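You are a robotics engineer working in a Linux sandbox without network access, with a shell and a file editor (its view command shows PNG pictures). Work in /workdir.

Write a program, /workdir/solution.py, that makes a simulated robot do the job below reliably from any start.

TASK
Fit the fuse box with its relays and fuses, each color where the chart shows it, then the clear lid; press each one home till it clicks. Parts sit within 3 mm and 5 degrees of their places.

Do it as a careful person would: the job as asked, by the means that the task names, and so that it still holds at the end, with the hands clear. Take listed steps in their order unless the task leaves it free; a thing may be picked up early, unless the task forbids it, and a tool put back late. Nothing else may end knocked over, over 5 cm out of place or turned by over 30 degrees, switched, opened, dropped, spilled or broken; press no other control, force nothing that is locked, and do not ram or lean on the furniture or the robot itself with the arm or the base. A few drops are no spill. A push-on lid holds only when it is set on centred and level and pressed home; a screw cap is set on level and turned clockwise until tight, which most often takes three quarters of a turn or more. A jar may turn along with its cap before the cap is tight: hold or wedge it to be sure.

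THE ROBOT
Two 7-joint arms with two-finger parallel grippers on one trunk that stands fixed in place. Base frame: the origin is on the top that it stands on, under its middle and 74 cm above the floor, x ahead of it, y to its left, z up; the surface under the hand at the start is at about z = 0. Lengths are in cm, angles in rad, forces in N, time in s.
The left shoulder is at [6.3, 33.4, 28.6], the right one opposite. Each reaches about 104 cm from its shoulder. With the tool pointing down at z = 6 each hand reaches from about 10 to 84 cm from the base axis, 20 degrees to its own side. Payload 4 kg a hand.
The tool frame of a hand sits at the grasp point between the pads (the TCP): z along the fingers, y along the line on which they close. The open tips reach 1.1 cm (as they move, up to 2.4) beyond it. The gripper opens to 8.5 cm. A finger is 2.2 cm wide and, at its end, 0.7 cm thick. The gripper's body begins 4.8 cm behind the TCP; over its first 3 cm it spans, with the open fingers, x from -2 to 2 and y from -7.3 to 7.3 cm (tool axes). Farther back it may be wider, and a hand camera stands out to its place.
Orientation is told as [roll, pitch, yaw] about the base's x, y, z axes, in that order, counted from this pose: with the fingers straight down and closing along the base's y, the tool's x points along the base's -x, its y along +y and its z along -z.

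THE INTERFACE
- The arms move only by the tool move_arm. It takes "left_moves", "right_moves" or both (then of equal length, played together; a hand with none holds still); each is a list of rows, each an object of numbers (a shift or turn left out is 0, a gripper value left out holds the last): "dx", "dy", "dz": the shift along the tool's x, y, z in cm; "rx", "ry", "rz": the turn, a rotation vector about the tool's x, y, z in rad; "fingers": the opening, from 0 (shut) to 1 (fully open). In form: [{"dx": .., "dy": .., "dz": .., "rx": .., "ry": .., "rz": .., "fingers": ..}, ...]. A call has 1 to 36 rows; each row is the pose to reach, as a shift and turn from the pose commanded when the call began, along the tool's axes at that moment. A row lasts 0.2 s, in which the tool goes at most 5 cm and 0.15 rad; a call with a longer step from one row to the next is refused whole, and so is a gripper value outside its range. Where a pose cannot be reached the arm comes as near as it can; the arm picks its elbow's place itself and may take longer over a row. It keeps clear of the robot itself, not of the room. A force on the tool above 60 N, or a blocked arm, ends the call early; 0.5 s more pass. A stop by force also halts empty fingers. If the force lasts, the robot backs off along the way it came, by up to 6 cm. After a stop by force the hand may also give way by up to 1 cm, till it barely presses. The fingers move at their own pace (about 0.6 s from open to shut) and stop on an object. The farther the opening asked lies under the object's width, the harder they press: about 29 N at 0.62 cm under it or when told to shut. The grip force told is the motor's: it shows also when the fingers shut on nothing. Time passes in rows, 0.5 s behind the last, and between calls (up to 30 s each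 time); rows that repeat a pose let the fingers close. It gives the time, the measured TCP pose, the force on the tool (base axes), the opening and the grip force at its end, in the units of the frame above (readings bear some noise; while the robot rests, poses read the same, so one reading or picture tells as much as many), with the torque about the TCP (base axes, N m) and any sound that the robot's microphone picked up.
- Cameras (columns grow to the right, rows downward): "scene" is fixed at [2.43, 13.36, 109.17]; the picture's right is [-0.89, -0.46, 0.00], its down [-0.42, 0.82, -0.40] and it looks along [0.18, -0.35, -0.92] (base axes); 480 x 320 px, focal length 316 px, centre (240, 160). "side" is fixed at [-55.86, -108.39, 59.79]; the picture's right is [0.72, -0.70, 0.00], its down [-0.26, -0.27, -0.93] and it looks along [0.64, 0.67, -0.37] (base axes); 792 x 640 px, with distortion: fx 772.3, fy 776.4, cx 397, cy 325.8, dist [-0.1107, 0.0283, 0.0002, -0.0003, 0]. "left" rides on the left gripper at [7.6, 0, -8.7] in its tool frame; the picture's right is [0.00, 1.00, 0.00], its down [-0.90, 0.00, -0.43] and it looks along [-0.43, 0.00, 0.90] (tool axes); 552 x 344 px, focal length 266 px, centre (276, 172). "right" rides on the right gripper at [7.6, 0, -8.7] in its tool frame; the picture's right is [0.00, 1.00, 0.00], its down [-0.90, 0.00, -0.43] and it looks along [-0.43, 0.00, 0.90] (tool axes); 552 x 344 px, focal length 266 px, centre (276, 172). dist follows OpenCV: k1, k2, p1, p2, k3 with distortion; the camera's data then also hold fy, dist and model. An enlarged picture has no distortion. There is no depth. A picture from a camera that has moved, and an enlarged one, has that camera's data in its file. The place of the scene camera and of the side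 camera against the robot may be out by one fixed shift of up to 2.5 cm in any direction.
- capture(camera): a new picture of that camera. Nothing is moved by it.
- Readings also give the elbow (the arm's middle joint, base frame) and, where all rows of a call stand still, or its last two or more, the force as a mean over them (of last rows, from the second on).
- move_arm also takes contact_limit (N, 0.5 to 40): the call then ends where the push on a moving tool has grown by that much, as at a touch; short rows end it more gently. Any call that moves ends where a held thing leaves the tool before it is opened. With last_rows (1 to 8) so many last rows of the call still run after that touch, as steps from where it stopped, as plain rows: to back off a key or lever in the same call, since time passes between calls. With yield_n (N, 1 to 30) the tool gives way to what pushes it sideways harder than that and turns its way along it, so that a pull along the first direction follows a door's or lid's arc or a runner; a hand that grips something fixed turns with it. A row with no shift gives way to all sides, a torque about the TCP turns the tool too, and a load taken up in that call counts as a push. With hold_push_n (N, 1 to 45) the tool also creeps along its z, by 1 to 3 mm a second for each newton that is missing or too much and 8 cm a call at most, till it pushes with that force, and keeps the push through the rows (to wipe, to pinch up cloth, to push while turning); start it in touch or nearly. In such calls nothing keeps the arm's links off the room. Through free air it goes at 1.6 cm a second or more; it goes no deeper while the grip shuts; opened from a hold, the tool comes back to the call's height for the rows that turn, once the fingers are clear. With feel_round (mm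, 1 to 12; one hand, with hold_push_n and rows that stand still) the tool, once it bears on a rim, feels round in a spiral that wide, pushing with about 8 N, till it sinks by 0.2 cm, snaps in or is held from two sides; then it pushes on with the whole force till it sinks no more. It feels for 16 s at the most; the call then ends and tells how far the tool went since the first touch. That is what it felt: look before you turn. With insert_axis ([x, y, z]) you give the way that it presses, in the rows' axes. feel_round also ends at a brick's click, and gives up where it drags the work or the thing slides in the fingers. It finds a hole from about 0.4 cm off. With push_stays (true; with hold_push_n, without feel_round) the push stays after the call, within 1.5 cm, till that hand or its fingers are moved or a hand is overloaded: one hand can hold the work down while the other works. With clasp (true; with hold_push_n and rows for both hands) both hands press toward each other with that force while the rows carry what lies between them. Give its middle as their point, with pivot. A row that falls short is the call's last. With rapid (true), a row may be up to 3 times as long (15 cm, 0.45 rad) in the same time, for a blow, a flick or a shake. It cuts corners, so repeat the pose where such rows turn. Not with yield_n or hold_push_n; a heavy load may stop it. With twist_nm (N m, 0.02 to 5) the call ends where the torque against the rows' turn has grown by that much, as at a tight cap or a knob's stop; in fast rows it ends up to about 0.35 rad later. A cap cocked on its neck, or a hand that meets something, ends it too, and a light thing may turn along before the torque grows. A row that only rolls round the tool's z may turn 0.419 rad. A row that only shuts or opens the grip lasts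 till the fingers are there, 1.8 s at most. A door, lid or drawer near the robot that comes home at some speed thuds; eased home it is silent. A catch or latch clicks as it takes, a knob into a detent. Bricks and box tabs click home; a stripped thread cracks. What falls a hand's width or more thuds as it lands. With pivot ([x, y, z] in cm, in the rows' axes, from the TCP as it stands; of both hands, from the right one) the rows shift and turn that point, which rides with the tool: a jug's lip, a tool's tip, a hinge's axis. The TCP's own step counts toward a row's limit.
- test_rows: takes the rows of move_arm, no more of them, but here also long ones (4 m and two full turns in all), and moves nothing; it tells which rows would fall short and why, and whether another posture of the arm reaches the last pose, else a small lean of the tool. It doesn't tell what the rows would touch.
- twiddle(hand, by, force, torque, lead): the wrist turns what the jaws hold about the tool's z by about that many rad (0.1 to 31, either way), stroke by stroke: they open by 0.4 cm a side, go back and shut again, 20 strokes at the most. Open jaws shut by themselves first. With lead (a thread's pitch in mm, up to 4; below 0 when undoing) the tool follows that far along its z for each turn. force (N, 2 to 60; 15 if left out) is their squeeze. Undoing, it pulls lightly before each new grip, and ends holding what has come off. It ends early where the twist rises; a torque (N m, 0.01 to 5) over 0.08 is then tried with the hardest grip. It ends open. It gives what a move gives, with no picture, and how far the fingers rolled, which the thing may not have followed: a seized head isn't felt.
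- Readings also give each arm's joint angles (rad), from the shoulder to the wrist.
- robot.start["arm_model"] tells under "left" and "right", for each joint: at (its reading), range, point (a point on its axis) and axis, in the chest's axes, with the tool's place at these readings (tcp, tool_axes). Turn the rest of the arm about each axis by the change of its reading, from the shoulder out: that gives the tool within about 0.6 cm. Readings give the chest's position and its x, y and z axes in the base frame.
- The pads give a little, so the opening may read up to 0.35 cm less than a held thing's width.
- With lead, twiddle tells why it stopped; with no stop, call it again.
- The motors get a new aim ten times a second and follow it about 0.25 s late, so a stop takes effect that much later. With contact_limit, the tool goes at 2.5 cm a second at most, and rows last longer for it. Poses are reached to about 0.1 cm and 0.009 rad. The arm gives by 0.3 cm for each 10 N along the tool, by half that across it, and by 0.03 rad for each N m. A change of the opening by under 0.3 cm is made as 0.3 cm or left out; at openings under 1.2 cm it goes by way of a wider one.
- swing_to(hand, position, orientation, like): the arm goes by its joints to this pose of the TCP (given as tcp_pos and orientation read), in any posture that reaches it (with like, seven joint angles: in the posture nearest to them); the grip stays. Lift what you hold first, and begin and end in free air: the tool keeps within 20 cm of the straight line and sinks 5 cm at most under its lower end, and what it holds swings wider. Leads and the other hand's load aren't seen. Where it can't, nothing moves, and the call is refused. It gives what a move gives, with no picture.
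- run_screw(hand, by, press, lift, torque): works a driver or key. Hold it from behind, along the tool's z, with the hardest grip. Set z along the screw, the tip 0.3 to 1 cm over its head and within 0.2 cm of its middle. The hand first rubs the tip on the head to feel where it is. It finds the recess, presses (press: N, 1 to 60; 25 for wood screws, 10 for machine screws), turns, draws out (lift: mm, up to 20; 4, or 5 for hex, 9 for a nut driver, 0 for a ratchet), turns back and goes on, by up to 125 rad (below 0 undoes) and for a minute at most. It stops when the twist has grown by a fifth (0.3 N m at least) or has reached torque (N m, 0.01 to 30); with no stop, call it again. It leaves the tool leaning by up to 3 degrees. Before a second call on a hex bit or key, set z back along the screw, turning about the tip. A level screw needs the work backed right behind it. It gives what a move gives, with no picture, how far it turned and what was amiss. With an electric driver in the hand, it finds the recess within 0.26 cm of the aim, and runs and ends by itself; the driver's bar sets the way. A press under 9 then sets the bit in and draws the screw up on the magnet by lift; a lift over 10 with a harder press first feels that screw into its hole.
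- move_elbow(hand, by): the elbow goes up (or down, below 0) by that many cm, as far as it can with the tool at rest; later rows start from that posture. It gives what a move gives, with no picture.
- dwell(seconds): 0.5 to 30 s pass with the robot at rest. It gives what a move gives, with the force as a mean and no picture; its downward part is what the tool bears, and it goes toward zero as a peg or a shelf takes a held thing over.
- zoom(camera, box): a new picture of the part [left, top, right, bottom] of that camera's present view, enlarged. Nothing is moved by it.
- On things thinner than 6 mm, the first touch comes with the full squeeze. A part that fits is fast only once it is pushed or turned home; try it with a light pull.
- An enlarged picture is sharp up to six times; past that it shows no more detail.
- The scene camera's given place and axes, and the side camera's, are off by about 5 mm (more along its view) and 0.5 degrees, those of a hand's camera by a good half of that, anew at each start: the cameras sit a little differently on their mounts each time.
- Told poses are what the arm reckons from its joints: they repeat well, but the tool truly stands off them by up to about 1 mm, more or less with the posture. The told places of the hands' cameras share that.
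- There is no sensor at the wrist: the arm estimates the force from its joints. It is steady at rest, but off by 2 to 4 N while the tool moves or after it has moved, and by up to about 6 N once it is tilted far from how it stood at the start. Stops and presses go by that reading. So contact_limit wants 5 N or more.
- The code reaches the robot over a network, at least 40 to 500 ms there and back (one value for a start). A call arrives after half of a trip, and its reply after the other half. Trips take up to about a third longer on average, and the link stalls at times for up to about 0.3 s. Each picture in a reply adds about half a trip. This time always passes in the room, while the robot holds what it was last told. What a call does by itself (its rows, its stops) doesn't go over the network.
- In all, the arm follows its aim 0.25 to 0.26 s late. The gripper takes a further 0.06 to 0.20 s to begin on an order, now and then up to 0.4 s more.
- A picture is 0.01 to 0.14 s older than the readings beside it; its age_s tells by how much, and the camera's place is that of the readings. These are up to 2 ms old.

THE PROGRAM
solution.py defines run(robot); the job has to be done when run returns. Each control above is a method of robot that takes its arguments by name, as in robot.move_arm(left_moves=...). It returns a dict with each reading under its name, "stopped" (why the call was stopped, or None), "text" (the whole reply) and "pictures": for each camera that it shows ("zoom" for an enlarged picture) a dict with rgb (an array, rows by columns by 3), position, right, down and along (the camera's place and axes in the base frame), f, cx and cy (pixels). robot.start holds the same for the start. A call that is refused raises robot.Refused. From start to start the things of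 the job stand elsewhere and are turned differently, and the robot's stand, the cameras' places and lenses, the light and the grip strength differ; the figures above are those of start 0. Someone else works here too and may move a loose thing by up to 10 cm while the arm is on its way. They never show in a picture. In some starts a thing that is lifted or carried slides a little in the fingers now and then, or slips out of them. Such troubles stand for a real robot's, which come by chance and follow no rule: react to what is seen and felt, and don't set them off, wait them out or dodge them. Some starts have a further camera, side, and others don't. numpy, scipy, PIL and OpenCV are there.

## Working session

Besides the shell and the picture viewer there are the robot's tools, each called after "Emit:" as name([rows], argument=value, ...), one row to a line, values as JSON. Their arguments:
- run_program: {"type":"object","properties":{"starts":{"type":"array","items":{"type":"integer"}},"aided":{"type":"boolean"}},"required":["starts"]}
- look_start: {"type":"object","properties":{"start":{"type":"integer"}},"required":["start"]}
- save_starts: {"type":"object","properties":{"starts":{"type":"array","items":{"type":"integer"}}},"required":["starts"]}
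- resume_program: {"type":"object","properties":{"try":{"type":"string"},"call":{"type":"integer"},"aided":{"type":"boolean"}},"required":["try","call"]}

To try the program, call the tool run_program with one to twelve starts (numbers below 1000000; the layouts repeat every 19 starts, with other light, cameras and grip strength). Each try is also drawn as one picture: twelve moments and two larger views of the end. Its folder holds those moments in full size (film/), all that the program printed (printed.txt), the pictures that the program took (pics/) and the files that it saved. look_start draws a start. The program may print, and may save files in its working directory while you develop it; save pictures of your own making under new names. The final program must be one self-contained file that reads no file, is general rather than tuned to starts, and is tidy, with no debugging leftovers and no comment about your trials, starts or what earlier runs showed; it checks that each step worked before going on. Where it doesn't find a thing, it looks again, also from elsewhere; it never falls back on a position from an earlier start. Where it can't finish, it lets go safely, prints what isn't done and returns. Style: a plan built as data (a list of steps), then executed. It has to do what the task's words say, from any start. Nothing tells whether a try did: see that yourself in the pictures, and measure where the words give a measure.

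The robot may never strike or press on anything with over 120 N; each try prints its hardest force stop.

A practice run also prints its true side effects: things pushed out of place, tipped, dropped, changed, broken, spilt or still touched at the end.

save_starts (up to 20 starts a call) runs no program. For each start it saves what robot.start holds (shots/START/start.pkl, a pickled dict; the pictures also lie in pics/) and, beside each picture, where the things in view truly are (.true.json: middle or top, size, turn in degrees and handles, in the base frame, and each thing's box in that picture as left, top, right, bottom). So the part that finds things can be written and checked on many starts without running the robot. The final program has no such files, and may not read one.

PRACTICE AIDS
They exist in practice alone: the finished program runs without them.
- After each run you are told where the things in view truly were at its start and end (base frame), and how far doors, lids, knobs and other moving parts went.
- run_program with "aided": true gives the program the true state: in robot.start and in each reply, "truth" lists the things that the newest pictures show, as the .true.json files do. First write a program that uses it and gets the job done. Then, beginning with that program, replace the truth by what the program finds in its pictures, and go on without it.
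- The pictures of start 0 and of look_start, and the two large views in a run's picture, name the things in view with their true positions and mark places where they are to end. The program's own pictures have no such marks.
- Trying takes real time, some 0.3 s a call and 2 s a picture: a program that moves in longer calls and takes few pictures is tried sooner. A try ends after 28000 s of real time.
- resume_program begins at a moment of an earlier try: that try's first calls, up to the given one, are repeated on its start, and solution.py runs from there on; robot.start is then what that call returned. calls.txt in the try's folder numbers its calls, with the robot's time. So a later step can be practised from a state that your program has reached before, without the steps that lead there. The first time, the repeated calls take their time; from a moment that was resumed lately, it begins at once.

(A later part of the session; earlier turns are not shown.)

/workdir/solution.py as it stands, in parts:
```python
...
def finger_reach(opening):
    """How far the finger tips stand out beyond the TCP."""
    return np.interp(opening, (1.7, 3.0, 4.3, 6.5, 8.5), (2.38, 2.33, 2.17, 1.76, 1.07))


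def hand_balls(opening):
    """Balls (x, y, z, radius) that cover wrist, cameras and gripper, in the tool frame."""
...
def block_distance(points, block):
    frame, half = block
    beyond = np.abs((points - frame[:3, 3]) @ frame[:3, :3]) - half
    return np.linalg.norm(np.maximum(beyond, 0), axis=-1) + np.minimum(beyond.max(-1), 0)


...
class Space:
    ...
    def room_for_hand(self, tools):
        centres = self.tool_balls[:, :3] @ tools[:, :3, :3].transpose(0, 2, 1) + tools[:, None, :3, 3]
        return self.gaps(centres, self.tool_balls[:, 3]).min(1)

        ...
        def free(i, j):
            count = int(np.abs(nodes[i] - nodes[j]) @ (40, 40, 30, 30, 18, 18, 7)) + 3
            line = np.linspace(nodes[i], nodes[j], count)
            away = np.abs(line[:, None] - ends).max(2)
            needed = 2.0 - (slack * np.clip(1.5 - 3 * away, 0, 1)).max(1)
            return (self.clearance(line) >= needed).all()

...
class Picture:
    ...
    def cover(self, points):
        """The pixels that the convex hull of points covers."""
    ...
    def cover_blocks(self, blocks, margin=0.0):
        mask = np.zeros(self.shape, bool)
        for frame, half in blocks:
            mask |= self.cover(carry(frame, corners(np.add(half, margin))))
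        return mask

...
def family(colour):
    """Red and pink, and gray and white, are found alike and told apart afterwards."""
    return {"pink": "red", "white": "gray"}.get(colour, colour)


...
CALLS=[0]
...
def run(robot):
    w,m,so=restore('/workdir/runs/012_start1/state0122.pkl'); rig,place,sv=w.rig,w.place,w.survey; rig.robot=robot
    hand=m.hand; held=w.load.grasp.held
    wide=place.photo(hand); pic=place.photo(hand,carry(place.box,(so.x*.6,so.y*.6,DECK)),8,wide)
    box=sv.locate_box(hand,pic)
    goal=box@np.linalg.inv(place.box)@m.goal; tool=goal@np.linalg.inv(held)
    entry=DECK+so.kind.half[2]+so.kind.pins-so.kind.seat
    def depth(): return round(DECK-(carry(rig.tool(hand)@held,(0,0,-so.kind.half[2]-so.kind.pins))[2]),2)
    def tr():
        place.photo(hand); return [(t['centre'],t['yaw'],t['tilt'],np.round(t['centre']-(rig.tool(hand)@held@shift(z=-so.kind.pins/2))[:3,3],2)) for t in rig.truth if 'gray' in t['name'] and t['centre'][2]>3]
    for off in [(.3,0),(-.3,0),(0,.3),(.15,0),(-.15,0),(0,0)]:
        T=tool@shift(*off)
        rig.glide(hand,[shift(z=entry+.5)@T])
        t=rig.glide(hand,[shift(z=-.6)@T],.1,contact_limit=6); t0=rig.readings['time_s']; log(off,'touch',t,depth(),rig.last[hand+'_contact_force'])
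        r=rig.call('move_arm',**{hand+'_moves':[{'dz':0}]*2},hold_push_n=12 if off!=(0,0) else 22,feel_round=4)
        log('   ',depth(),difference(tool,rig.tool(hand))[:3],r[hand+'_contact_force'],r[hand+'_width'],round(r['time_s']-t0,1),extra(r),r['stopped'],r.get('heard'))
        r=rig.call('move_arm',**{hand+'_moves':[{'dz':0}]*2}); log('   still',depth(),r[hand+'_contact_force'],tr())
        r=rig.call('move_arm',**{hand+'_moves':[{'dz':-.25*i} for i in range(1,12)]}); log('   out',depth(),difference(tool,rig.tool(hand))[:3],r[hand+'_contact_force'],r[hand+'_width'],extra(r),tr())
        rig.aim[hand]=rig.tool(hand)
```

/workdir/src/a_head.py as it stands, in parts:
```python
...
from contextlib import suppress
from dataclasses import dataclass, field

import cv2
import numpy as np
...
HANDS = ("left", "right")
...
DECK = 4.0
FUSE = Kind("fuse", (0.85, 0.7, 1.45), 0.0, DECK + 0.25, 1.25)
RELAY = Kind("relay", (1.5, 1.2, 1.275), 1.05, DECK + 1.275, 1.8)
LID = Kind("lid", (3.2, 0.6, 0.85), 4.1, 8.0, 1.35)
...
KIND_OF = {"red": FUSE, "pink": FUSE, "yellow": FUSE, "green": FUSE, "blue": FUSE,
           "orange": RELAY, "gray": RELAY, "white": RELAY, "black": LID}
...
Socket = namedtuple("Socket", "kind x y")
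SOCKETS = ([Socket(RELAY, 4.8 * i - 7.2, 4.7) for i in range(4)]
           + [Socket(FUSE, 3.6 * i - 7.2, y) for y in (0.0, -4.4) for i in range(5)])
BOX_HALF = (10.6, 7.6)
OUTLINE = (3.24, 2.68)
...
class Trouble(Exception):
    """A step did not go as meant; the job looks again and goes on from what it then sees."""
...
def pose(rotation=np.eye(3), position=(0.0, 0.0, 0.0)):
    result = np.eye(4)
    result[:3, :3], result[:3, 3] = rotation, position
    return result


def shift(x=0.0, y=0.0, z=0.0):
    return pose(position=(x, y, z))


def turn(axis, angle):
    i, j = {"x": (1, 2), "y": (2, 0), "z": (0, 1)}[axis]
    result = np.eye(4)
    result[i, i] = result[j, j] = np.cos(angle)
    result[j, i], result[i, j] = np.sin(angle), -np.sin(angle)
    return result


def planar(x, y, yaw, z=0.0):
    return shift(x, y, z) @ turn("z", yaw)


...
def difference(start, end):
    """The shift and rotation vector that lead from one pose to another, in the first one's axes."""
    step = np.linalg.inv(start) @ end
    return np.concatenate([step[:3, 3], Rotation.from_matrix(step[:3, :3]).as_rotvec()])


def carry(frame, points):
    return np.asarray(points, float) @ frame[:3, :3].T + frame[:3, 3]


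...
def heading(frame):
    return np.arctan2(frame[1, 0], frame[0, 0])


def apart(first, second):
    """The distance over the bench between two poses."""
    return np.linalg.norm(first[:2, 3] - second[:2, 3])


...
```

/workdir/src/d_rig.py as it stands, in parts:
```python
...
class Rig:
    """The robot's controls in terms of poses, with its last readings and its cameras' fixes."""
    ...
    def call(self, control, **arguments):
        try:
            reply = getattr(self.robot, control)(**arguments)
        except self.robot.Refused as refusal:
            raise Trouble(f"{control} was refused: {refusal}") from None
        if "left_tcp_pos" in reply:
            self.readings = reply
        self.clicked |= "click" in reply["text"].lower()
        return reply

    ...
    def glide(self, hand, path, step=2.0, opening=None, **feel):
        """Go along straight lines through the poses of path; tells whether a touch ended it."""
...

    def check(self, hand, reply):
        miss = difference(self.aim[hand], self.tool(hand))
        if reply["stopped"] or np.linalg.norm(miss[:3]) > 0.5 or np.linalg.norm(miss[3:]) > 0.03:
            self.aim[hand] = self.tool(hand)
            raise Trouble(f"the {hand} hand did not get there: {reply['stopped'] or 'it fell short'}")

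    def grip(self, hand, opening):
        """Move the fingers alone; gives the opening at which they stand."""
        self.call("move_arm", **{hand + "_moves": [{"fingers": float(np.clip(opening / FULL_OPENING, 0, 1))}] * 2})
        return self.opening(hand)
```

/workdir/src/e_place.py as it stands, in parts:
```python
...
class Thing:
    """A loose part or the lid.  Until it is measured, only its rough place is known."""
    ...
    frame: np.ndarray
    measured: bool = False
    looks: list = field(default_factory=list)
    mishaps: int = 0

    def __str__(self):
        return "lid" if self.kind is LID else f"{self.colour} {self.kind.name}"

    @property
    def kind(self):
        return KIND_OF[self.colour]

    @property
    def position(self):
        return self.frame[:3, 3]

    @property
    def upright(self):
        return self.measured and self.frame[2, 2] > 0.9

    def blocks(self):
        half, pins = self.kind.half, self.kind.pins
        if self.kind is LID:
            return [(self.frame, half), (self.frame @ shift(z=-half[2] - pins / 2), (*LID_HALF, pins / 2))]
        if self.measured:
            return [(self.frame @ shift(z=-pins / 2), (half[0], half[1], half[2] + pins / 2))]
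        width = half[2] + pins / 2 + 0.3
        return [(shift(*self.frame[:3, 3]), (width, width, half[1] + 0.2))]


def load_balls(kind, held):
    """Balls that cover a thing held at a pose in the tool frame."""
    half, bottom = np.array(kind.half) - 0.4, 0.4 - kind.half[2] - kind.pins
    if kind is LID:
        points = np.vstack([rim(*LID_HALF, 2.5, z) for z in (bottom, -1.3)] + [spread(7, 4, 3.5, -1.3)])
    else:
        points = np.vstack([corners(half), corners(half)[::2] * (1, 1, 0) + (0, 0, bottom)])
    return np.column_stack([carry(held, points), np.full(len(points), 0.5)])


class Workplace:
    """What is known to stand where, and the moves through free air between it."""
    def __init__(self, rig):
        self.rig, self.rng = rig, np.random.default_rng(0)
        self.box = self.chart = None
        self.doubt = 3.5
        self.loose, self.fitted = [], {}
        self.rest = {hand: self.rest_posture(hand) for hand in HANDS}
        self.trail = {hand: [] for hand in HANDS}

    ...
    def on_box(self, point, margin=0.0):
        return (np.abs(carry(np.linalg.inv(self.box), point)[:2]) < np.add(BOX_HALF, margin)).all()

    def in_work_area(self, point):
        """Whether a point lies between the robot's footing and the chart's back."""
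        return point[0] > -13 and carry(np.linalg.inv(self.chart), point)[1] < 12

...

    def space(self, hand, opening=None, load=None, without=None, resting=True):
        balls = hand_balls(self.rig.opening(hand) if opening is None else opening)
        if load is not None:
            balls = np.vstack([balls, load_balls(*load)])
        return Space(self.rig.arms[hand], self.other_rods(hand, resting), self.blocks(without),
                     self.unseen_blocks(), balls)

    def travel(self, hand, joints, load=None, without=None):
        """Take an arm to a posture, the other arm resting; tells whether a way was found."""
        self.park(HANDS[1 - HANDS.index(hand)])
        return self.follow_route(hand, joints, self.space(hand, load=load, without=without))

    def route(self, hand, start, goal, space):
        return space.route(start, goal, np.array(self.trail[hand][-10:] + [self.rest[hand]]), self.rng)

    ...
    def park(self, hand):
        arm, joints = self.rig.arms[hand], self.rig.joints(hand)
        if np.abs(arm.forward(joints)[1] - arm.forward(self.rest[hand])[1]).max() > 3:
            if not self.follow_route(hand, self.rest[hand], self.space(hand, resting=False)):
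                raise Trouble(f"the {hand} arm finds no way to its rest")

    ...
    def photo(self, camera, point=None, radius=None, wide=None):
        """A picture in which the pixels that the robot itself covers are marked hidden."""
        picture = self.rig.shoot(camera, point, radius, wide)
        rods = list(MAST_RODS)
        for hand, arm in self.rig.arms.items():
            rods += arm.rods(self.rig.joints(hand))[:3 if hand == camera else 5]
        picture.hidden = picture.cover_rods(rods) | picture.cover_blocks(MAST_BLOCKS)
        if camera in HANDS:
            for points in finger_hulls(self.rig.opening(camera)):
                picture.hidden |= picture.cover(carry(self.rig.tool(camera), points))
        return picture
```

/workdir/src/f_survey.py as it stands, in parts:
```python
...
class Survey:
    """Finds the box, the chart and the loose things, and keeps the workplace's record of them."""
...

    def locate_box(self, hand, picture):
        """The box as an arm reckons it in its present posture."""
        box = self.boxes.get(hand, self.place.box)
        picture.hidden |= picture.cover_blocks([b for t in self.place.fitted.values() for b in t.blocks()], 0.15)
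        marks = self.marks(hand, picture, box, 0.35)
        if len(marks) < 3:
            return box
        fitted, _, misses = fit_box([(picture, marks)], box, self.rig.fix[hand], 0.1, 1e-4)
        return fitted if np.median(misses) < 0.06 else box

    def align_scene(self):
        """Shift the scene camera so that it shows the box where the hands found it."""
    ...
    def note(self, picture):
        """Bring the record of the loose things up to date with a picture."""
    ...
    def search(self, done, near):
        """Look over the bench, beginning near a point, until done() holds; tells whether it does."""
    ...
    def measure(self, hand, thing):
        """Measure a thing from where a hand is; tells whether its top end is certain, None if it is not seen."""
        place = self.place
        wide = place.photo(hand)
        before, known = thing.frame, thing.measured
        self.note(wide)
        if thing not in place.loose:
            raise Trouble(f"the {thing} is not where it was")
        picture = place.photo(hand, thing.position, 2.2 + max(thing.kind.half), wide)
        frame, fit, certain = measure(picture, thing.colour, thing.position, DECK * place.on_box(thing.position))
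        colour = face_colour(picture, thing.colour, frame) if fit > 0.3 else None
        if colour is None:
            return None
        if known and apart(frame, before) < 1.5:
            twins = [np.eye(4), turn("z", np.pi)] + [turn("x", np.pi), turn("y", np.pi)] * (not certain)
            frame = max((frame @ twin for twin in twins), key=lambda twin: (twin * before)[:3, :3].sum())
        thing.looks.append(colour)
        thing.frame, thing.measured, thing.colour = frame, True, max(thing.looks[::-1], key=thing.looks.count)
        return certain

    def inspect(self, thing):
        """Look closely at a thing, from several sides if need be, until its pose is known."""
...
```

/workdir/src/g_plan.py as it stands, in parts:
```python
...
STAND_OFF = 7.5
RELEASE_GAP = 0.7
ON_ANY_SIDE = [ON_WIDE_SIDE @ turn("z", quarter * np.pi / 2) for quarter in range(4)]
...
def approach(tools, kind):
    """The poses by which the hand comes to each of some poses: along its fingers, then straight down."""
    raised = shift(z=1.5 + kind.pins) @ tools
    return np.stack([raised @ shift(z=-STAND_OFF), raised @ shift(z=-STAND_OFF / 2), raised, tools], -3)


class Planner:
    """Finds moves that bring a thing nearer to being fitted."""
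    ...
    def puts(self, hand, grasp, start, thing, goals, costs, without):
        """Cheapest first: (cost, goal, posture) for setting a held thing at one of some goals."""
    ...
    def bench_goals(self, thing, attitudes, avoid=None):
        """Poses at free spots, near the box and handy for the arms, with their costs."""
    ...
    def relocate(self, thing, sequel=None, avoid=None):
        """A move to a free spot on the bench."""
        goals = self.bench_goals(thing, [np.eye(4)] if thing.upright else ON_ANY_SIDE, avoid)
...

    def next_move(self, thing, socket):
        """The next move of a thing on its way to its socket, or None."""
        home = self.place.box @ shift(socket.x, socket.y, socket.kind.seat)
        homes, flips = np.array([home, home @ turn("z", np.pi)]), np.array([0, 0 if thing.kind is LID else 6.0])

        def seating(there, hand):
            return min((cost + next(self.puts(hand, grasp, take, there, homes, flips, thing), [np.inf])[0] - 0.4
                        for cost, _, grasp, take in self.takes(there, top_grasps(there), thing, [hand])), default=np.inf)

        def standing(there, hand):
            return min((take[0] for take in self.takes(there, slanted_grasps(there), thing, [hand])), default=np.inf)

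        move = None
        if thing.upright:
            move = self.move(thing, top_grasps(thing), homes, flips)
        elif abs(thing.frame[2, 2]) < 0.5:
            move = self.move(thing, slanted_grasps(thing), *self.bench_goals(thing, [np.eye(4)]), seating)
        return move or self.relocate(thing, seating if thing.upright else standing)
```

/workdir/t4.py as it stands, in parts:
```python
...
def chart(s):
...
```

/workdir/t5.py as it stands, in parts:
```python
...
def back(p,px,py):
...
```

```bash
cd /workdir && python - <<'EOF'
def sub(f,a,b,n=1):
    s=open(f).read(); assert s.count(a)>=1,(f,a); s=s.replace(a,b) if n==0 else s.replace(a,b,n); open(f,'w').write(s)
sub('src/a_head.py','1.05, DECK + 1.275, 1.8)','1.05, DECK + 1.3, 1.8)')
sub('src/a_head.py','BOX_HALF = (10.6, 7.6)','LID_SOCKET = Socket(LID, 0.0, 0.0)\nBOX_HALF = (10.6, 7.6)')
sub('src/d_rig.py','''self.clicked |= "click" in reply["text"].lower()''','''self.clicked |= any(sound in str(reply.get("heard")) for sound in ("click", "snap"))''')
sub('src/d_rig.py','''    def check(self, hand, reply):''','''    def lower(self, hand, tool, step, force, slack=0.25):
        """Go toward a pose below till something is touched; gives how far above it the tool then is.

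        A touch more than slack above the pose counts only if it comes again at that height.
        """
        for _ in range(4):
            before = self.tool(hand)[2, 3]
            self.glide(hand, [tool], step, contact_limit=force)
            height = self.tool(hand)[2, 3]
            if height < tool[2, 3] + slack or height > before - 0.12:
                break
        return height - tool[2, 3]

    def push(self, hand, force, **feel):
        """Push along the fingers with a force, from where the tool touches."""
        self.call("move_arm", **{hand + "_moves": [{"dz": 0.0}] * (2 if feel else 8)}, hold_push_n=force, **feel)
        self.aim[hand] = self.tool(hand)

    def check(self, hand, reply):''')
# load in the workplace
sub('src/e_place.py','''def load_balls(kind, held):''','''# What a hand holds: the thing, the grasp, and the opening at which the fingers stopped.
Load = namedtuple("Load", "hand thing grasp opening")


def load_balls(kind, held):''')
sub('src/e_place.py','''        self.loose, self.fitted = [], {}
''','''        self.loose, self.fitted, self.load = [], {}, None
''')
sub('src/e_place.py','''    def space(self, hand, opening=None, load=None, without=None, resting=True):
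        balls = hand_balls(self.rig.opening(hand) if opening is None else opening)
        if load is not None:
''','''    def space(self, hand, opening=None, load=None, without=None, resting=True):
        """An arm's free space with an opening and a load (kind, held); with the present ones if none is given."""
        if opening is None:
            opening = self.rig.opening(hand)
            if self.load and self.load.hand == hand:
                load = self.load.thing.kind, self.load.grasp.held
        balls = hand_balls(opening)
        if load is not None:
''')
sub('src/e_place.py','''    def travel(self, hand, joints, load=None, without=None):''','''    def travel(self, hand, joints):''')
sub('src/e_place.py','''self.space(hand, load=load, without=without))''','''self.space(hand))''')
sub('src/e_place.py','''                picture.hidden |= picture.cover(carry(self.rig.tool(camera), points))
''','''                picture.hidden |= picture.cover(carry(self.rig.tool(camera), points))
        if self.load:
            hand, thing, grasp, _ = self.load
            picture.hidden |= picture.cover_blocks(Thing(thing.colour, self.rig.tool(hand) @ grasp.held, True).blocks(), 0.3)
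''')
sub('src/e_place.py','''    def blocks(self):
        half, pins''','''    @property
    def bottom(self):
        return self.frame[2, 3] - np.abs(self.frame[2, :3]) @ self.kind.half - self.kind.pins * self.upright

    def blocks(self):
        half, pins''')
sub('src/f_survey.py','''    def locate_box(self, hand, picture):
        """The box as an arm reckons it in its present posture."""
        box = self.boxes.get(hand, self.place.box)
''','''    def locate_box(self, hand, socket):
        """The box as an arm reckons it in its present posture over a socket."""
        place, box = self.place, self.boxes.get(hand, self.place.box)
        wide = place.photo(hand)
        self.note(wide)
        picture = place.photo(hand, carry(box, (0.6 * socket.x, 0.6 * socket.y, DECK)), 8, wide)
''')
sub('src/f_survey.py','''picture.cover_blocks([b for t in self.place.fitted.values() for b in t.blocks()], 0.15)''','''picture.cover_blocks([block for thing in place.fitted.values() for block in thing.blocks()], 0.15)''')
sub('src/f_survey.py','''        frame, fit, certain = measure(picture, thing.colour, thing.position, DECK * place.on_box(thing.position))
''','''        ground = thing.bottom if thing.measured else DECK * place.on_box(thing.position)
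        frame, fit, certain = measure(picture, thing.colour, thing.position, ground)
''')
EOF
cat > src/h_work.py <<'EOF'
# ---------------------------------------------------------------------------- handling

class Worker:
    """Carries out moves: takes a thing, and sets it down or presses it home."""

    def __init__(self, survey):
        self.survey, self.place, self.rig = survey, survey.place, survey.rig
        self.way_out = None

    def carry_out(self, thing, move, socket=None):
        self.take(thing, move)
        self.carry_to(move.put)
        if self.place.on_box(move.goal[:3, 3]):
            self.set_in(socket, move.goal)
        else:
            self.set_down(move.goal)

    def go_in(self, hand, tool, kind):
        """Come from the stand-off to just above a pose, and note the way back."""
        high, _, raised, _ = approach(tool, kind)
        self.way_out = hand, [raised, high]
        self.rig.glide(hand, [raised])

    def back_out(self):
        """Leave the bench or the box by the way that the hand came."""
        if self.way_out:
            (hand, path), self.way_out = self.way_out, None
            if self.rig.tool(hand)[2, 3] > path[0][2, 3]:
                path = path[1:]
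            self.rig.glide(hand, path)

    def take(self, thing, move):
        """Go to a thing, look once more, grip it and lift it."""
        rig, hand, grasp, planned = self.rig, move.hand, move.grasp, thing.frame
        rig.grip(hand, grasp.opening)
        if not self.place.travel(hand, move.take):
            raise Trouble(f"the {hand} arm finds no way to the {thing}")
        colour = thing.colour
        if self.survey.measure(hand, thing) is None:
            thing.measured = False
            raise Trouble(f"the {thing} is not to be made out")
        change = difference(planned, thing.frame)
        if np.linalg.norm(change[:3]) > 0.8 or np.linalg.norm(change[3:]) > 0.15 or colour != thing.colour:
            raise Trouble(f"the {thing} is not as it was")
        tool = thing.frame @ np.linalg.inv(planned) @ grasp.tool
        self.go_in(hand, tool, thing.kind)
        thing.measured = False
        if rig.lower(hand, tool, 0.4, 8) > 0.3:
            raise Trouble(f"the fingers met something above the {thing}")
        miss = difference(rig.tool(hand), tool)
        opening = rig.grip(hand, 0)
        if not -0.45 < opening - grasp.width < 0.25:
            rig.grip(hand, grasp.opening)
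            raise Trouble(f"the fingers did not close on the {thing}")
        self.place.load = Load(hand, thing, grasp._replace(held=shift(miss[0], 0, miss[2]) @ grasp.held), opening)
        self.place.loose.remove(thing)
        self.back_out()

    def holding(self):
        load = self.place.load
        return load is not None and self.rig.opening(load.hand) > load.opening - 0.45

    def check_load(self):
        if not self.holding():
            raise Trouble(f"the {self.place.load.thing} slipped out of the fingers")

    def carry_to(self, posture):
        hand, thing, _, _ = self.place.load
        self.check_load()
        if not self.place.travel(hand, posture):
            raise Trouble(f"the {hand} arm finds no way with the {thing}")
        self.check_load()

    def let_go(self, frame):
        """Open the fingers and record the thing as resting at a pose."""
        hand, thing, grasp, _ = self.place.load
        self.rig.grip(hand, grasp.width + RELEASE_GAP)
        self.place.load, thing.frame, thing.measured = None, frame, True
        self.place.loose.append(thing)

    def set_down(self, goal):
        """Lower the held thing onto a spot of the bench, if that is still free."""
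        hand, thing, grasp, _ = self.place.load
        self.survey.note(self.place.photo(hand))
        tool = goal @ np.linalg.inv(grasp.held)
        if self.place.space(hand).room_for_hand(tool[None])[0] < -0.1:
            raise Trouble(f"the spot for the {thing} is no longer free")
        self.go_in(hand, tool, thing.kind)
        self.rig.lower(hand, shift(z=-0.4) @ tool, 0.12, 5, 0.65)
        self.check_load()
        self.let_go(goal)
        self.back_out()

    def set_in(self, socket, goal):
        """Feel the held thing into its socket and push it home till it clicks."""
        rig, place = self.rig, self.place
        hand, thing, grasp, _ = place.load
        home = self.survey.locate_box(hand, socket) @ np.linalg.inv(place.box) @ goal
        if place.strays():
            raise Trouble("something loose lies on the box")
        tool = home @ np.linalg.inv(grasp.held)
        sink = DECK - Thing(thing.colour, home, True).bottom
        self.go_in(hand, tool, thing.kind)
        rig.clicked = False
        if rig.lower(hand, tool, 0.12, 6, sink + 0.3) > sink + 0.8:
            raise Trouble(f"the {thing} met something above its socket")
        rig.push(hand, 24, feel_round=5)
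        self.check_load()
        proud = rig.tool(hand)[2, 3] - tool[2, 3]
        if not rig.clicked and (proud > sink - 0.4 or apart(rig.tool(hand), tool) > 0.7):
            raise Trouble(f"the {thing} did not go into its socket")
        self.way_out = hand, approach(rig.tool(hand), thing.kind)[[2, 0]]
        self.let_go(goal)
        if not rig.clicked:
            self.press(hand, thing)
        place.loose.remove(thing)
        place.fitted[socket] = thing
        self.back_out()

    def press(self, hand, thing):
        """Press a thing that stands in its socket home with the shut finger tips."""
        rig, top = self.rig, thing.position[2] + thing.kind.half[2]
        tool = pose(rig.tool(hand)[:3, :3], (*rig.tool(hand)[:2, 3], top + finger_reach(0)))
        self.way_out = hand, [shift(z=2.5) @ tool, shift(z=STAND_OFF) @ tool]
        rig.glide(hand, [shift(z=2.5) @ tool])
        rig.grip(hand, 0)
        rig.lower(hand, shift(z=-0.2) @ tool, 0.15, 6, 1.5)
        rig.push(hand, 40)
        if not rig.clicked:
            thing.frame = shift(z=rig.tool(hand)[2, 3] - tool[2, 3]) @ thing.frame
            raise Trouble(f"the {thing} did not click home")
EOF
cat > src/i_job.py <<'EOF'
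# ---------------------------------------------------------------------------- the job

# A step of the plan is tried so many times; the job ends at a vital one that does not work.
Step = namedtuple("Step", "name action tries vital")
FAULTS = (Trouble, ArithmeticError, LookupError, ValueError, cv2.error)


class Job:
    """The actions of the plan, and the way back from a trouble."""

    def __init__(self, robot):
        self.rig = Rig(robot)
        self.place = Workplace(self.rig)
        self.survey, self.planner = Survey(self.place), Planner(self.place)
        self.worker = Worker(self.survey)
        self.colours = {LID_SOCKET: "black"}

    def fold_arms(self):
        for hand in HANDS:
            tool = self.rig.tool(hand)
            self.rig.glide(hand, [shift(z=max(0.1, 33 - tool[2, 3])) @ tool], opening=3)
        self.park_arms()

    def park_arms(self):
        for hand in sorted(HANDS, key=lambda hand: self.rig.tool(hand)[2, 3], reverse=True):
            self.place.park(hand)

    def read_chart(self):
        if not self.survey.boxes:
            raise Trouble("the box is not measured")
        self.colours.update(zip(SOCKETS, self.survey.read_chart()))
        self.place.doubt = 0.0

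    def find_things(self):
        self.park_arms()
        self.survey.align_scene()
        needed = Counter(map(family, self.colours.values()))
        self.survey.search(lambda: not needed - Counter(family(thing.colour) for thing in self.place.loose),
                           self.place.box[:3, 3])

    def choose(self, colour):
        """The handiest loose thing of a colour; failing that, one of a like colour to look at again."""
        place = self.place

        def kin():
            return [thing for thing in place.loose if family(thing.colour) == family(colour)]

        def likely():
            return [thing for thing in kin() if thing.colour == colour or len(thing.looks) < 2]

        if not likely() and not self.survey.search(likely, place.box[:3, 3]) and not kin():
            raise Trouble(f"nothing {colour} is to be found")
        thing = min(kin(), key=lambda thing: (thing.mishaps // 3 + (thing.colour != colour) * (1 + len(thing.looks)),
                                              not thing.upright, apart(thing.frame, place.box)))
        thing.measured &= thing.colour == colour
        return thing

    def fit(self, socket):
        """Bring a thing of the socket's colour home in it, move by move."""
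        place = self.place
        for _ in range(12):
            if socket in place.fitted:
                return
            colour = self.colours[socket]
            thing = next(iter(place.strays()), None) or self.choose(colour)
            try:
                if not thing.measured:
                    self.survey.inspect(thing)
                    continue
                move = self.planner.next_move(thing, socket) if thing.colour == colour else self.planner.relocate(thing)
                if move:
                    self.worker.carry_out(thing, move, socket)
                else:
                    self.make_room(thing)
            except Trouble:
                thing.mishaps += 1
                raise
        raise Trouble("the moves lead nowhere")

    def make_room(self, thing):
        """Measure or move away a neighbour of a thing that no hand gets at."""
        gaps = {other: min(block_distance(thing.position, block) for block in other.blocks())
                for other in self.place.loose if other is not thing}
        for other in sorted((other for other in gaps if gaps[other] < 12), key=gaps.get):
            if not other.measured:
                return self.survey.inspect(other)
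            move = self.planner.relocate(other, avoid=thing.position)
            if move:
                return self.worker.carry_out(other, move)
        raise Trouble(f"no hand gets at the {thing}")

    def complete(self):
        """Fit what had to be left out at first."""
        for socket in SOCKETS:
            self.fit(socket)

    def recover(self):
        """Leave the place of a trouble, and put down what the hand holds or look for what it has lost."""
        place, worker = self.place, self.worker
        if place.load and not worker.holding():
            where, lost = self.rig.tool(place.load.hand)[:3, 3], place.load.thing
            place.load, known = None, set(place.loose)
            worker.back_out()
            self.survey.search(lambda: any(family(thing.colour) == family(lost.colour)
                                           for thing in set(place.loose) - known), where)
        worker.back_out()
        if place.load:
            hand, thing, grasp, _ = place.load
            goal, posture = self.planner.put_aside(hand, thing, grasp)
            worker.carry_to(posture)
            worker.set_down(goal)
            thing.measured = False

    def attempt(self, step):
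        """Try a step till it works; tells whether it did."""
        for _ in range(step.tries):
            try:
                self.recover()
                step.action()
                return True
            except FAULTS as fault:
                print(f"{step.name}: {fault}")
        return False

    def unfitted(self):
        return [f"{self.colours.get(socket, 'a')} {socket.kind.name}" if socket.kind is not LID else "lid"
                for socket in [*SOCKETS, LID_SOCKET] if socket not in self.place.fitted]


def make_plan(job):
    plan = [Step("fold the arms", job.fold_arms, 3, True),
            Step("find the box and the chart", job.survey.find_box_and_chart, 2, True)]
    plan += [Step(f"measure the box with the {hand} hand", partial(job.survey.calibrate, hand), 2, False) for hand in HANDS]
    plan += [Step("read the chart", job.read_chart, 3, True),
             Step("find the parts", job.find_things, 2, False)]
    plan += [Step(f"fit socket {number}", partial(job.fit, socket), 8, False) for number, socket in enumerate(SOCKETS, 1)]
    plan += [Step("fit what is left", job.complete, 12, True),
             Step("fit the lid", partial(job.fit, LID_SOCKET), 12, True)]
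    return plan


def run(robot):
    job = Job(robot)
    for step in make_plan(job):
        if not job.attempt(step) and step.vital:
            break
    job.attempt(Step("clear the hands", job.park_arms, 4, False))
    unfitted = job.unfitted()
    print("Not fitted: " + ", ".join(unfitted) + "." if unfitted else "All parts and the lid have clicked home.")
EOF
python - <<'EOF'
def sub(f,a,b,n=1):
    s=open(f).read(); assert s.count(a)>=1,(f,a); s=s.replace(a,b) if n==0 else s.replace(a,b,n); open(f,'w').write(s)
import os; os.chdir('/workdir')
sub('src/a_head.py','from dataclasses import dataclass, field\n','from dataclasses import dataclass, field\nfrom functools import partial\n')
sub('src/e_place.py','''    def in_work_area(''','''    def strays(self):
        """The loose things that lie on the box."""
        return [thing for thing in self.loose if self.on_box(thing.position) and thing.position[2] > DECK]

    def in_work_area(''')
sub('src/g_plan.py','''    def next_move(self, thing, socket):''','''    def put_aside(self, hand, thing, grasp):
        """A goal on the bench for a thing that is held, and the posture to come from."""
        joints, space = self.rig.joints(hand), self.place.space(hand)
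        goals = self.bench_goals(thing, [np.eye(4)] + ON_ANY_SIDE * (thing.kind is not LID))
        for _, goal, posture in itertools.islice(self.puts(hand, grasp, joints, thing, *goals, None), 12):
            if self.place.route(hand, joints, posture, space) is not None:
                return goal, posture
        raise Trouble(f"there is no place to put the {thing}")

    def next_move(self, thing, socket):''')
EOF
cat > dev/hooks.py <<'EOF'
import pickle, time, sys, types, traceback, builtins
LOG=open('log.txt','w'); T0=time.time(); RIG=[None]; CALLS=[0]
np.set_printoptions(precision=2,suppress=True,linewidth=250)
def log(*a):
    builtins.print(f"[{CALLS[0]} {RIG[0].readings['time_s'] if RIG[0] else 0:.0f}s {time.time()-T0:.0f}r]",*a,file=LOG,flush=True)
def print(*a):
    e=sys.exc_info()[1]
    if e is not None and not isinstance(e,Trouble): log('EXC',traceback.format_exc())
    log('PRINT',*a); builtins.print(*a)
def dump(name,p,**kw):
    d=dict(shot=dict(rgb=p.rgb,right=p.told[:3,0],down=p.told[:3,1],along=p.told[:3,2],position=p.told[:3,3],f=p.focal,cx=p.centre[0]+.5,cy=p.centre[1]+.5),fix=np.linalg.inv(p.told)@p.frame,hidden=np.packbits(p.hidden),bench=p.bench,truth=getattr(RIG[0],'truth',None),**kw)
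    pickle.dump(d,open(f'{name}{CALLS[0]:04d}.pkl','wb'))
def true_frame(t):
    k=KIND_OF['black' if 'lid' in t['name'] else t['name'].split()[0]]
    if k is LID: return planar(*t['centre'][:2],np.radians(t['yaw']),t['centre'][2]+2.05)
    return shift(*t['centre'])@turn('z',np.radians(t['yaw']))@turn('x',np.radians(t['tilt']))@shift(z=k.pins/2)
def terr(frame):
    c=[t for t in getattr(RIG[0],'truth',None) or [] if 'chart' not in t['name']]
    if not c: return ''
    t=min(c,key=lambda t:np.linalg.norm(true_frame(t)[:3,3]-frame[:3,3])); T=true_frame(t)
    return f"| true {t['name']} d={(frame-T)[:3,3]} zz={frame[:3,2]@T[:3,2]:.3f} xx={frame[:3,0]@T[:3,0]:.3f} tilt={t['tilt']}"
def register():
    m=types.ModuleType(__name__); m.__dict__.update(globals()); sys.modules[__name__]=m
def checkpoint(job):
    rig=job.rig; r,rig.robot=rig.robot,None; rd=rig.readings; rig.readings={k:v for k,v in rd.items() if k not in('pictures','truth')}
    pickle.dump((CALLS[0],job),open(f'state{CALLS[0]:04d}.pkl','wb')); rig.robot,rig.readings=r,rd
def restore(f,robot):
    register(); CALLS[0],job=pickle.load(open(f,'rb')); job.rig.robot=robot; RIG[0]=job.rig; JOB[0]=job; return job
def hook(cls,name):
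    old=getattr(cls,name)
    def deco(f):
        setattr(cls,name,lambda self,*a,**k:f(lambda:old(self,*a,**k),self,*a,**k))
    return deco
JOB=[None]
@hook(Job,'__init__')
def _(old,self,robot): old(); RIG[0]=self.rig; JOB[0]=self; register()
@hook(Rig,'call')
def _(old,self,control,**a):
    try: r=old()
    except Trouble as e: log('  refused',control,str(e)[-60:]); raise
    CALLS[0]+=1
    if 'truth' in r: self.truth=r['truth']
    if r.get('heard'): log('  heard',r['heard'])
    if r['stopped'] and 'changed by as much' not in r['stopped']: log('  stopped',r['stopped'][:150])
    return r
@hook(Rig,'lower')
def _(old,self,hand,tool,step,force,*a):
    n=CALLS[0]; h=old(); log(f'  lower {force} h={h:.2f} calls={CALLS[0]-n}'); return h
@hook(Rig,'push')
def _(old,self,hand,force,**k):
    T=self.tool(hand); old(); log('  push',force,'went',difference(T,self.tool(hand))[:3],'z',round(self.tool(hand)[2,3],2),'w',self.opening(hand),self.clicked)
@hook(Job,'attempt')
def _(old,self,step):
    log('STEP',step.name); checkpoint(self); return old()
@hook(Job,'read_chart')
def _(old,self): old(); log(list(self.colours.values())[1:],self.place.chart[:2,3],np.degrees(heading(self.place.chart)))
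@hook(Survey,'calibrate')
def _(old,self,h): old(); log(h,self.place.box[:2,3],np.degrees(heading(self.place.box)),100*difference(np.eye(4),self.rig.fix[h]))
@hook(Survey,'note')
def _(old,self,p):
    before={t:(t.frame,t.measured) for t in self.place.loose}; old()
    new=[t for t in self.place.loose if t not in before]; gone=[t for t in before if t not in self.place.loose]
    moved=[t for t in self.place.loose if t in before and before[t][1] and not t.measured]
    f=lambda ts:[(t.colour,*t.position.round(1).tolist()) for t in ts]
    if new or gone or moved: log('  note','new',f(new),'gone',f(gone),'moved',f(moved))
    if (new or gone or moved) and (self.place.fitted or self.place.load): dump('note',p,box=self.place.box,chart=self.place.chart,fitted=[(t.colour,t.frame) for t in self.place.fitted.values()])
_measure=measure
def measure(p,colour,point,ground):
    r=_measure(p,colour,point,ground); log(f'  measure {colour} fit={r[1]:.2f} certain={r[2]}',r[0] is not None and terr(r[0]))
    if r[1]<.42 or (r[0] is not None and ' zz=1.000' not in terr(r[0]) and ' zz=0.99' not in terr(r[0]) and terr(r[0])): dump('meas',p,colour=colour,point=point,ground=ground)
    return r
_face=face_colour
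def face_colour(p,colour,frame):
    c=_face(p,colour,frame)
    if c!=colour: log('  COLOUR',colour,'->',c); dump('face',p,colour=colour,frame=frame)
    return c
@hook(Survey,'locate_box')
def _(old,self,hand,so):
    b=old(); B=self.boxes.get(hand,self.place.box); log('  box',(b-B)[:2,3],round(np.degrees(heading(b)-heading(B)),2),'same' if b is B else '',terr(self.rig.tool(hand)@self.place.load.grasp.held)); return b
@hook(Worker,'carry_out')
def _(old,self,t,m,so=None):
    log('MOVE',t,t.position,m.hand,'->',m.goal[:3,3],'up' if m.goal[2,2]>.9 else 'side',f'cost {m.cost:.1f} slant {np.arccos(-m.grasp.tool[2,2].clip(-1,1)):.2f} w {m.grasp.width}'); old()
@hook(Worker,'set_down')
def _(old,self,goal):
    l=self.place.load; _n=self.survey.note; old()
EOF
sed -i '/^@hook(Worker,.set_down.)/,$d' dev/hooks.py
./mk dev/hooks.py && python -c "import ast;ast.parse(open('solution.py').read())" && python -m pyflakes solution.py 2>/dev/null | head
```

```text
(no output)
```

Emit:
run_program(starts=[1,4], aided=true)

```text
start 1: the program ran to its end; ended at 1883 s after 889 calls; force stops 6, the hardest at 62 N; side effects: pressed on wallx+ with the arm or base; picture: runs/015_start1/film.png
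truly, at the start (base frame, cm): green fuse middle [24.0, -48.6, 0.7], turned -20.0 degrees; pink fuse middle [2.3, -21.5, 0.7], turned -64.0 degrees; red fuse middle [28.9, -27.5, 0.7], turned 75.0 degrees; blue fuse middle [40.5, -47.6, 0.7], turned 118.0 degrees; yellow fuse middle [14.8, -20.4, 0.7], turned -116.0 degrees; blue fuse middle [32.8, -34.9, 0.7], turned 170.0 degrees; pink fuse middle [19.6, -36.4, 0.7], turned 43.0 degrees; yellow fuse middle [34.7, -10.6, 0.7], turned 177.0 degrees; red fuse middle [20.9, -41.7, 0.7], turned -61.0 degrees; green fuse middle [31.1, -54.9, 0.7], turned 69.0 degrees; gray relay middle [2.3, 17.6, 1.2], turned 20.0 degrees; orange relay middle [12.1, -15.2, 1.2], turned -30.0 degrees; white relay middle [17.0, 21.9, 1.2], turned 124.0 degrees; gray relay middle [7.1, 8.0, 1.2], turned -105.0 degrees; clear lid middle [39.6, 17.2, 2.9], turned -95.0 degrees; fuse chart middle [48.2, -17.8, 13.3], turned -93.0 degrees
truly, at the end (base frame, cm): green fuse middle [23.8, -0.8, 4.2], turned 90.0 degrees; pink fuse middle [23.8, -4.4, 4.2], turned 90.0 degrees; red fuse middle [23.8, -8.0, 4.4], turned -90.0 degrees; blue fuse middle [23.8, -11.6, 4.3], turned -90.0 degrees; yellow fuse middle [23.8, -15.2, 4.2], turned -90.0 degrees; blue fuse middle [19.4, -0.8, 4.2], turned -90.0 degrees; pink fuse middle [19.4, -4.4, 4.2], turned -90.0 degrees; yellow fuse middle [21.1, 15.0, 0.7], turned 150.0 degrees; red fuse middle [19.4, -11.6, 4.2], turned -90.0 degrees; green fuse middle [19.4, -15.2, 4.2], turned -91.0 degrees; gray relay middle [28.5, -15.2, 4.8], turned -90.0 degrees; orange relay middle [28.5, -5.6, 4.8], turned -90.0 degrees; white relay middle [28.5, -10.3, 4.9], turned -90.0 degrees; gray relay middle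 [28.5, -0.8, 4.8], turned 90.0 degrees; clear lid middle [39.6, 17.2, 2.9], turned -95.0 degrees
(left hand): the arm was blocked (upper arm on something outside); the commanded pose is now the measured one
fit socket 12: the left hand did not get there: stopped (left hand): the arm was blocked (upper arm on something outside); the commanded pose is now the measured one
fit socket 12: the left hand did not get there: stopped (left hand): the arm was blocked (upper arm on something outside); the commanded pose is now the measured one
fit what is left: the left hand did not get there: stopped (left hand): the arm was blocked (upper arm on something outside); the commanded pose is now the measured one
fit what is left: the left hand did not get there: stopped (left hand): the arm was blocked (upper arm on something outside); the commanded pose is now the measured one
fit what is left: the left hand did not get there: stopped (left hand): the arm was blocked (upper arm on something outside); the commanded pose is now the measured one
fit what is left: the left hand did not get there: stopped (left hand): the arm was blocked (upper arm on something outside); the commanded pose is now the measured one
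fit what is left: the left hand did not get there: stopped (left hand): the arm was blocked (upper arm on something outside); the commanded pose is now the measured one
fit what is left: the left hand did not get there: stopped (left hand): the arm was blocked (upper arm on something outside); the commanded pose is now the measured one
fit what is left: the left hand did not get there: stopped (left hand): the arm was blocked (upper arm on something outside); the commanded pose is now the measured one
fit what is left: the left hand did not get there: stopped (left hand): the arm was blocked (upper arm on something outside); the commanded pose is now the measured one
fit what is left: the left hand did not get there: stopped (left hand): the arm was blocked (upper arm on something outside); the commanded pose is now the measured one
fit what is left: the left hand did not get there: stopped (left hand): the arm was blocked (upper arm on something outside); the commanded pose is now the measured one
fit what is left: the left hand did not get there: stopped (left hand): the arm was blocked (upper arm on something outside); the commanded pose is now the measured one
fit what is left: the left hand did not get there: stopped (left hand): the arm was blocked (upper arm on something outside); the commanded pose is now the measured one
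Not fitted: yellow fuse, lid.

start 4: the program ran to its end; ended at 1785 s after 1118 calls; force stops 0; side effects: none; picture: runs/015_start4/film.png
truly, at the start (base frame, cm): green fuse middle [16.0, 16.9, 0.7], turned 54.0 degrees; pink fuse middle [26.0, -3.8, 0.7], turned 96.0 degrees; red fuse middle [14.3, 6.8, 0.7], turned -2.0 degrees; blue fuse middle [39.4, -16.1, 0.7], turned -16.0 degrees; yellow fuse middle [23.3, 12.5, 0.7], turned -110.0 degrees; blue fuse middle [39.1, 4.8, 0.7], turned -50.0 degrees; pink fuse middle [40.3, 10.2, 0.7], turned 110.0 degrees; yellow fuse middle [18.5, 10.6, 0.7], turned 92.0 degrees; red fuse middle [34.0, -6.3, 0.7], turned 48.0 degrees; green fuse middle [28.6, -21.5, 0.7], turned 86.0 degrees; gray relay middle [22.7, 49.6, 1.2], turned 125.0 degrees; orange relay middle [12.4, 64.5, 1.2], turned 141.0 degrees; white relay middle [16.8, 27.0, 1.2], turned 34.0 degrees; gray relay middle [25.8, 61.6, 1.2], turned -53.0 degrees; clear lid middle [50.3, 61.1, 2.9], turned -124.0 degrees; fuse chart middle [58.7, 22.7, 13.3], turned -88.0 degrees
truly, at the end (base frame, cm): green fuse middle [24.4, 19.8, 4.2], turned -90.0 degrees; pink fuse middle [24.4, 30.6, 4.2], turned -90.0 degrees; red fuse middle [28.8, 27.0, 4.2], turned -91.0 degrees; blue fuse middle [24.4, 34.2, 4.2], turned -90.0 degrees; yellow fuse middle [24.4, 27.0, 4.2], turned -90.0 degrees; blue fuse middle [28.8, 23.4, 4.2], turned 90.0 degrees; pink fuse middle [28.8, 30.6, 4.2], turned -90.0 degrees; yellow fuse middle [28.8, 19.8, 4.2], turned -90.0 degrees; red fuse middle [24.4, 23.4, 4.2], turned -90.0 degrees; green fuse middle [28.6, -21.5, 0.7], turned 86.0 degrees; gray relay middle [33.5, 34.2, 4.8], turned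 -90.0 degrees; orange relay middle [30.3, 6.6, 1.8], turned -60.0 degrees; white relay middle [45.1, -5.5, 1.2], turned 0.0 degrees; gray relay middle [25.8, 61.6, 1.2], turned -53.0 degrees; clear lid middle [50.3, 61.1, 2.9], turned -124.0 degrees; cork gasket middle [24.0, -68.0, 1.8], turned -90.0 degrees
hand did not get there: it fell short
fit socket 3: the right hand did not get there: it fell short
fit socket 4: the right hand did not get there: it fell short
fit socket 4: the right hand did not get there: it fell short
fit socket 4: the right hand did not get there: it fell short
fit socket 4: the right hand did not get there: it fell short
fit socket 4: the right hand did not get there: it fell short
fit socket 4: the right hand did not get there: it fell short
fit socket 4: the right hand did not get there: it fell short
fit socket 4: the right hand did not get there: it fell short
fit socket 5: the right hand did not get there: it fell short
fit socket 5: the right hand did not get there: it fell short
fit socket 5: the right hand did not get there: it fell short
fit socket 5: the right hand did not get there: it fell short
fit socket 5: the right hand did not get there: it fell short
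fit socket 5: the right hand did not get there: it fell short
fit socket 5: the right hand did not get there: it fell short
fit socket 5: the right hand did not get there: it fell short
fit socket 6: the right hand did not get there: it fell short
fit socket 6: the right hand did not get there: it fell short
fit socket 6: the right hand did not get there: it fell short
fit socket 6: the right hand did not get there: it fell short
fit socket 6: the spot for the white relay is no longer free
fit socket 10: the gray relay is not to be made out
fit socket 14: the fingers did not close on the green fuse
fit socket 14: the fingers did not close on the green fuse
fit socket 14: the fingers did not close on the green fuse
fit socket 14: the fingers did not close on the green fuse
fit socket 14: the fingers did not close on the green fuse
fit what is left: the orange relay is not to be made out
fit what is left: the orange relay is not to be made out
fit what is left: the orange relay is not to be made out
fit what is left: the orange relay is not to be made out
fit what is left: the orange relay is not to be made out
fit what is left: the orange relay is not to be made out
fit what is left: the orange relay is not to be made out
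fit what is left: the orange relay is not to be made out
fit what is left: the orange relay is not to be made out
fit what is left: the orange relay is not to be made out
fit what is left: the orange relay is not to be made out
fit what is left: the orange relay is not to be made out
Not fitted: orange relay, white relay, gray relay, green fuse, lid.
```

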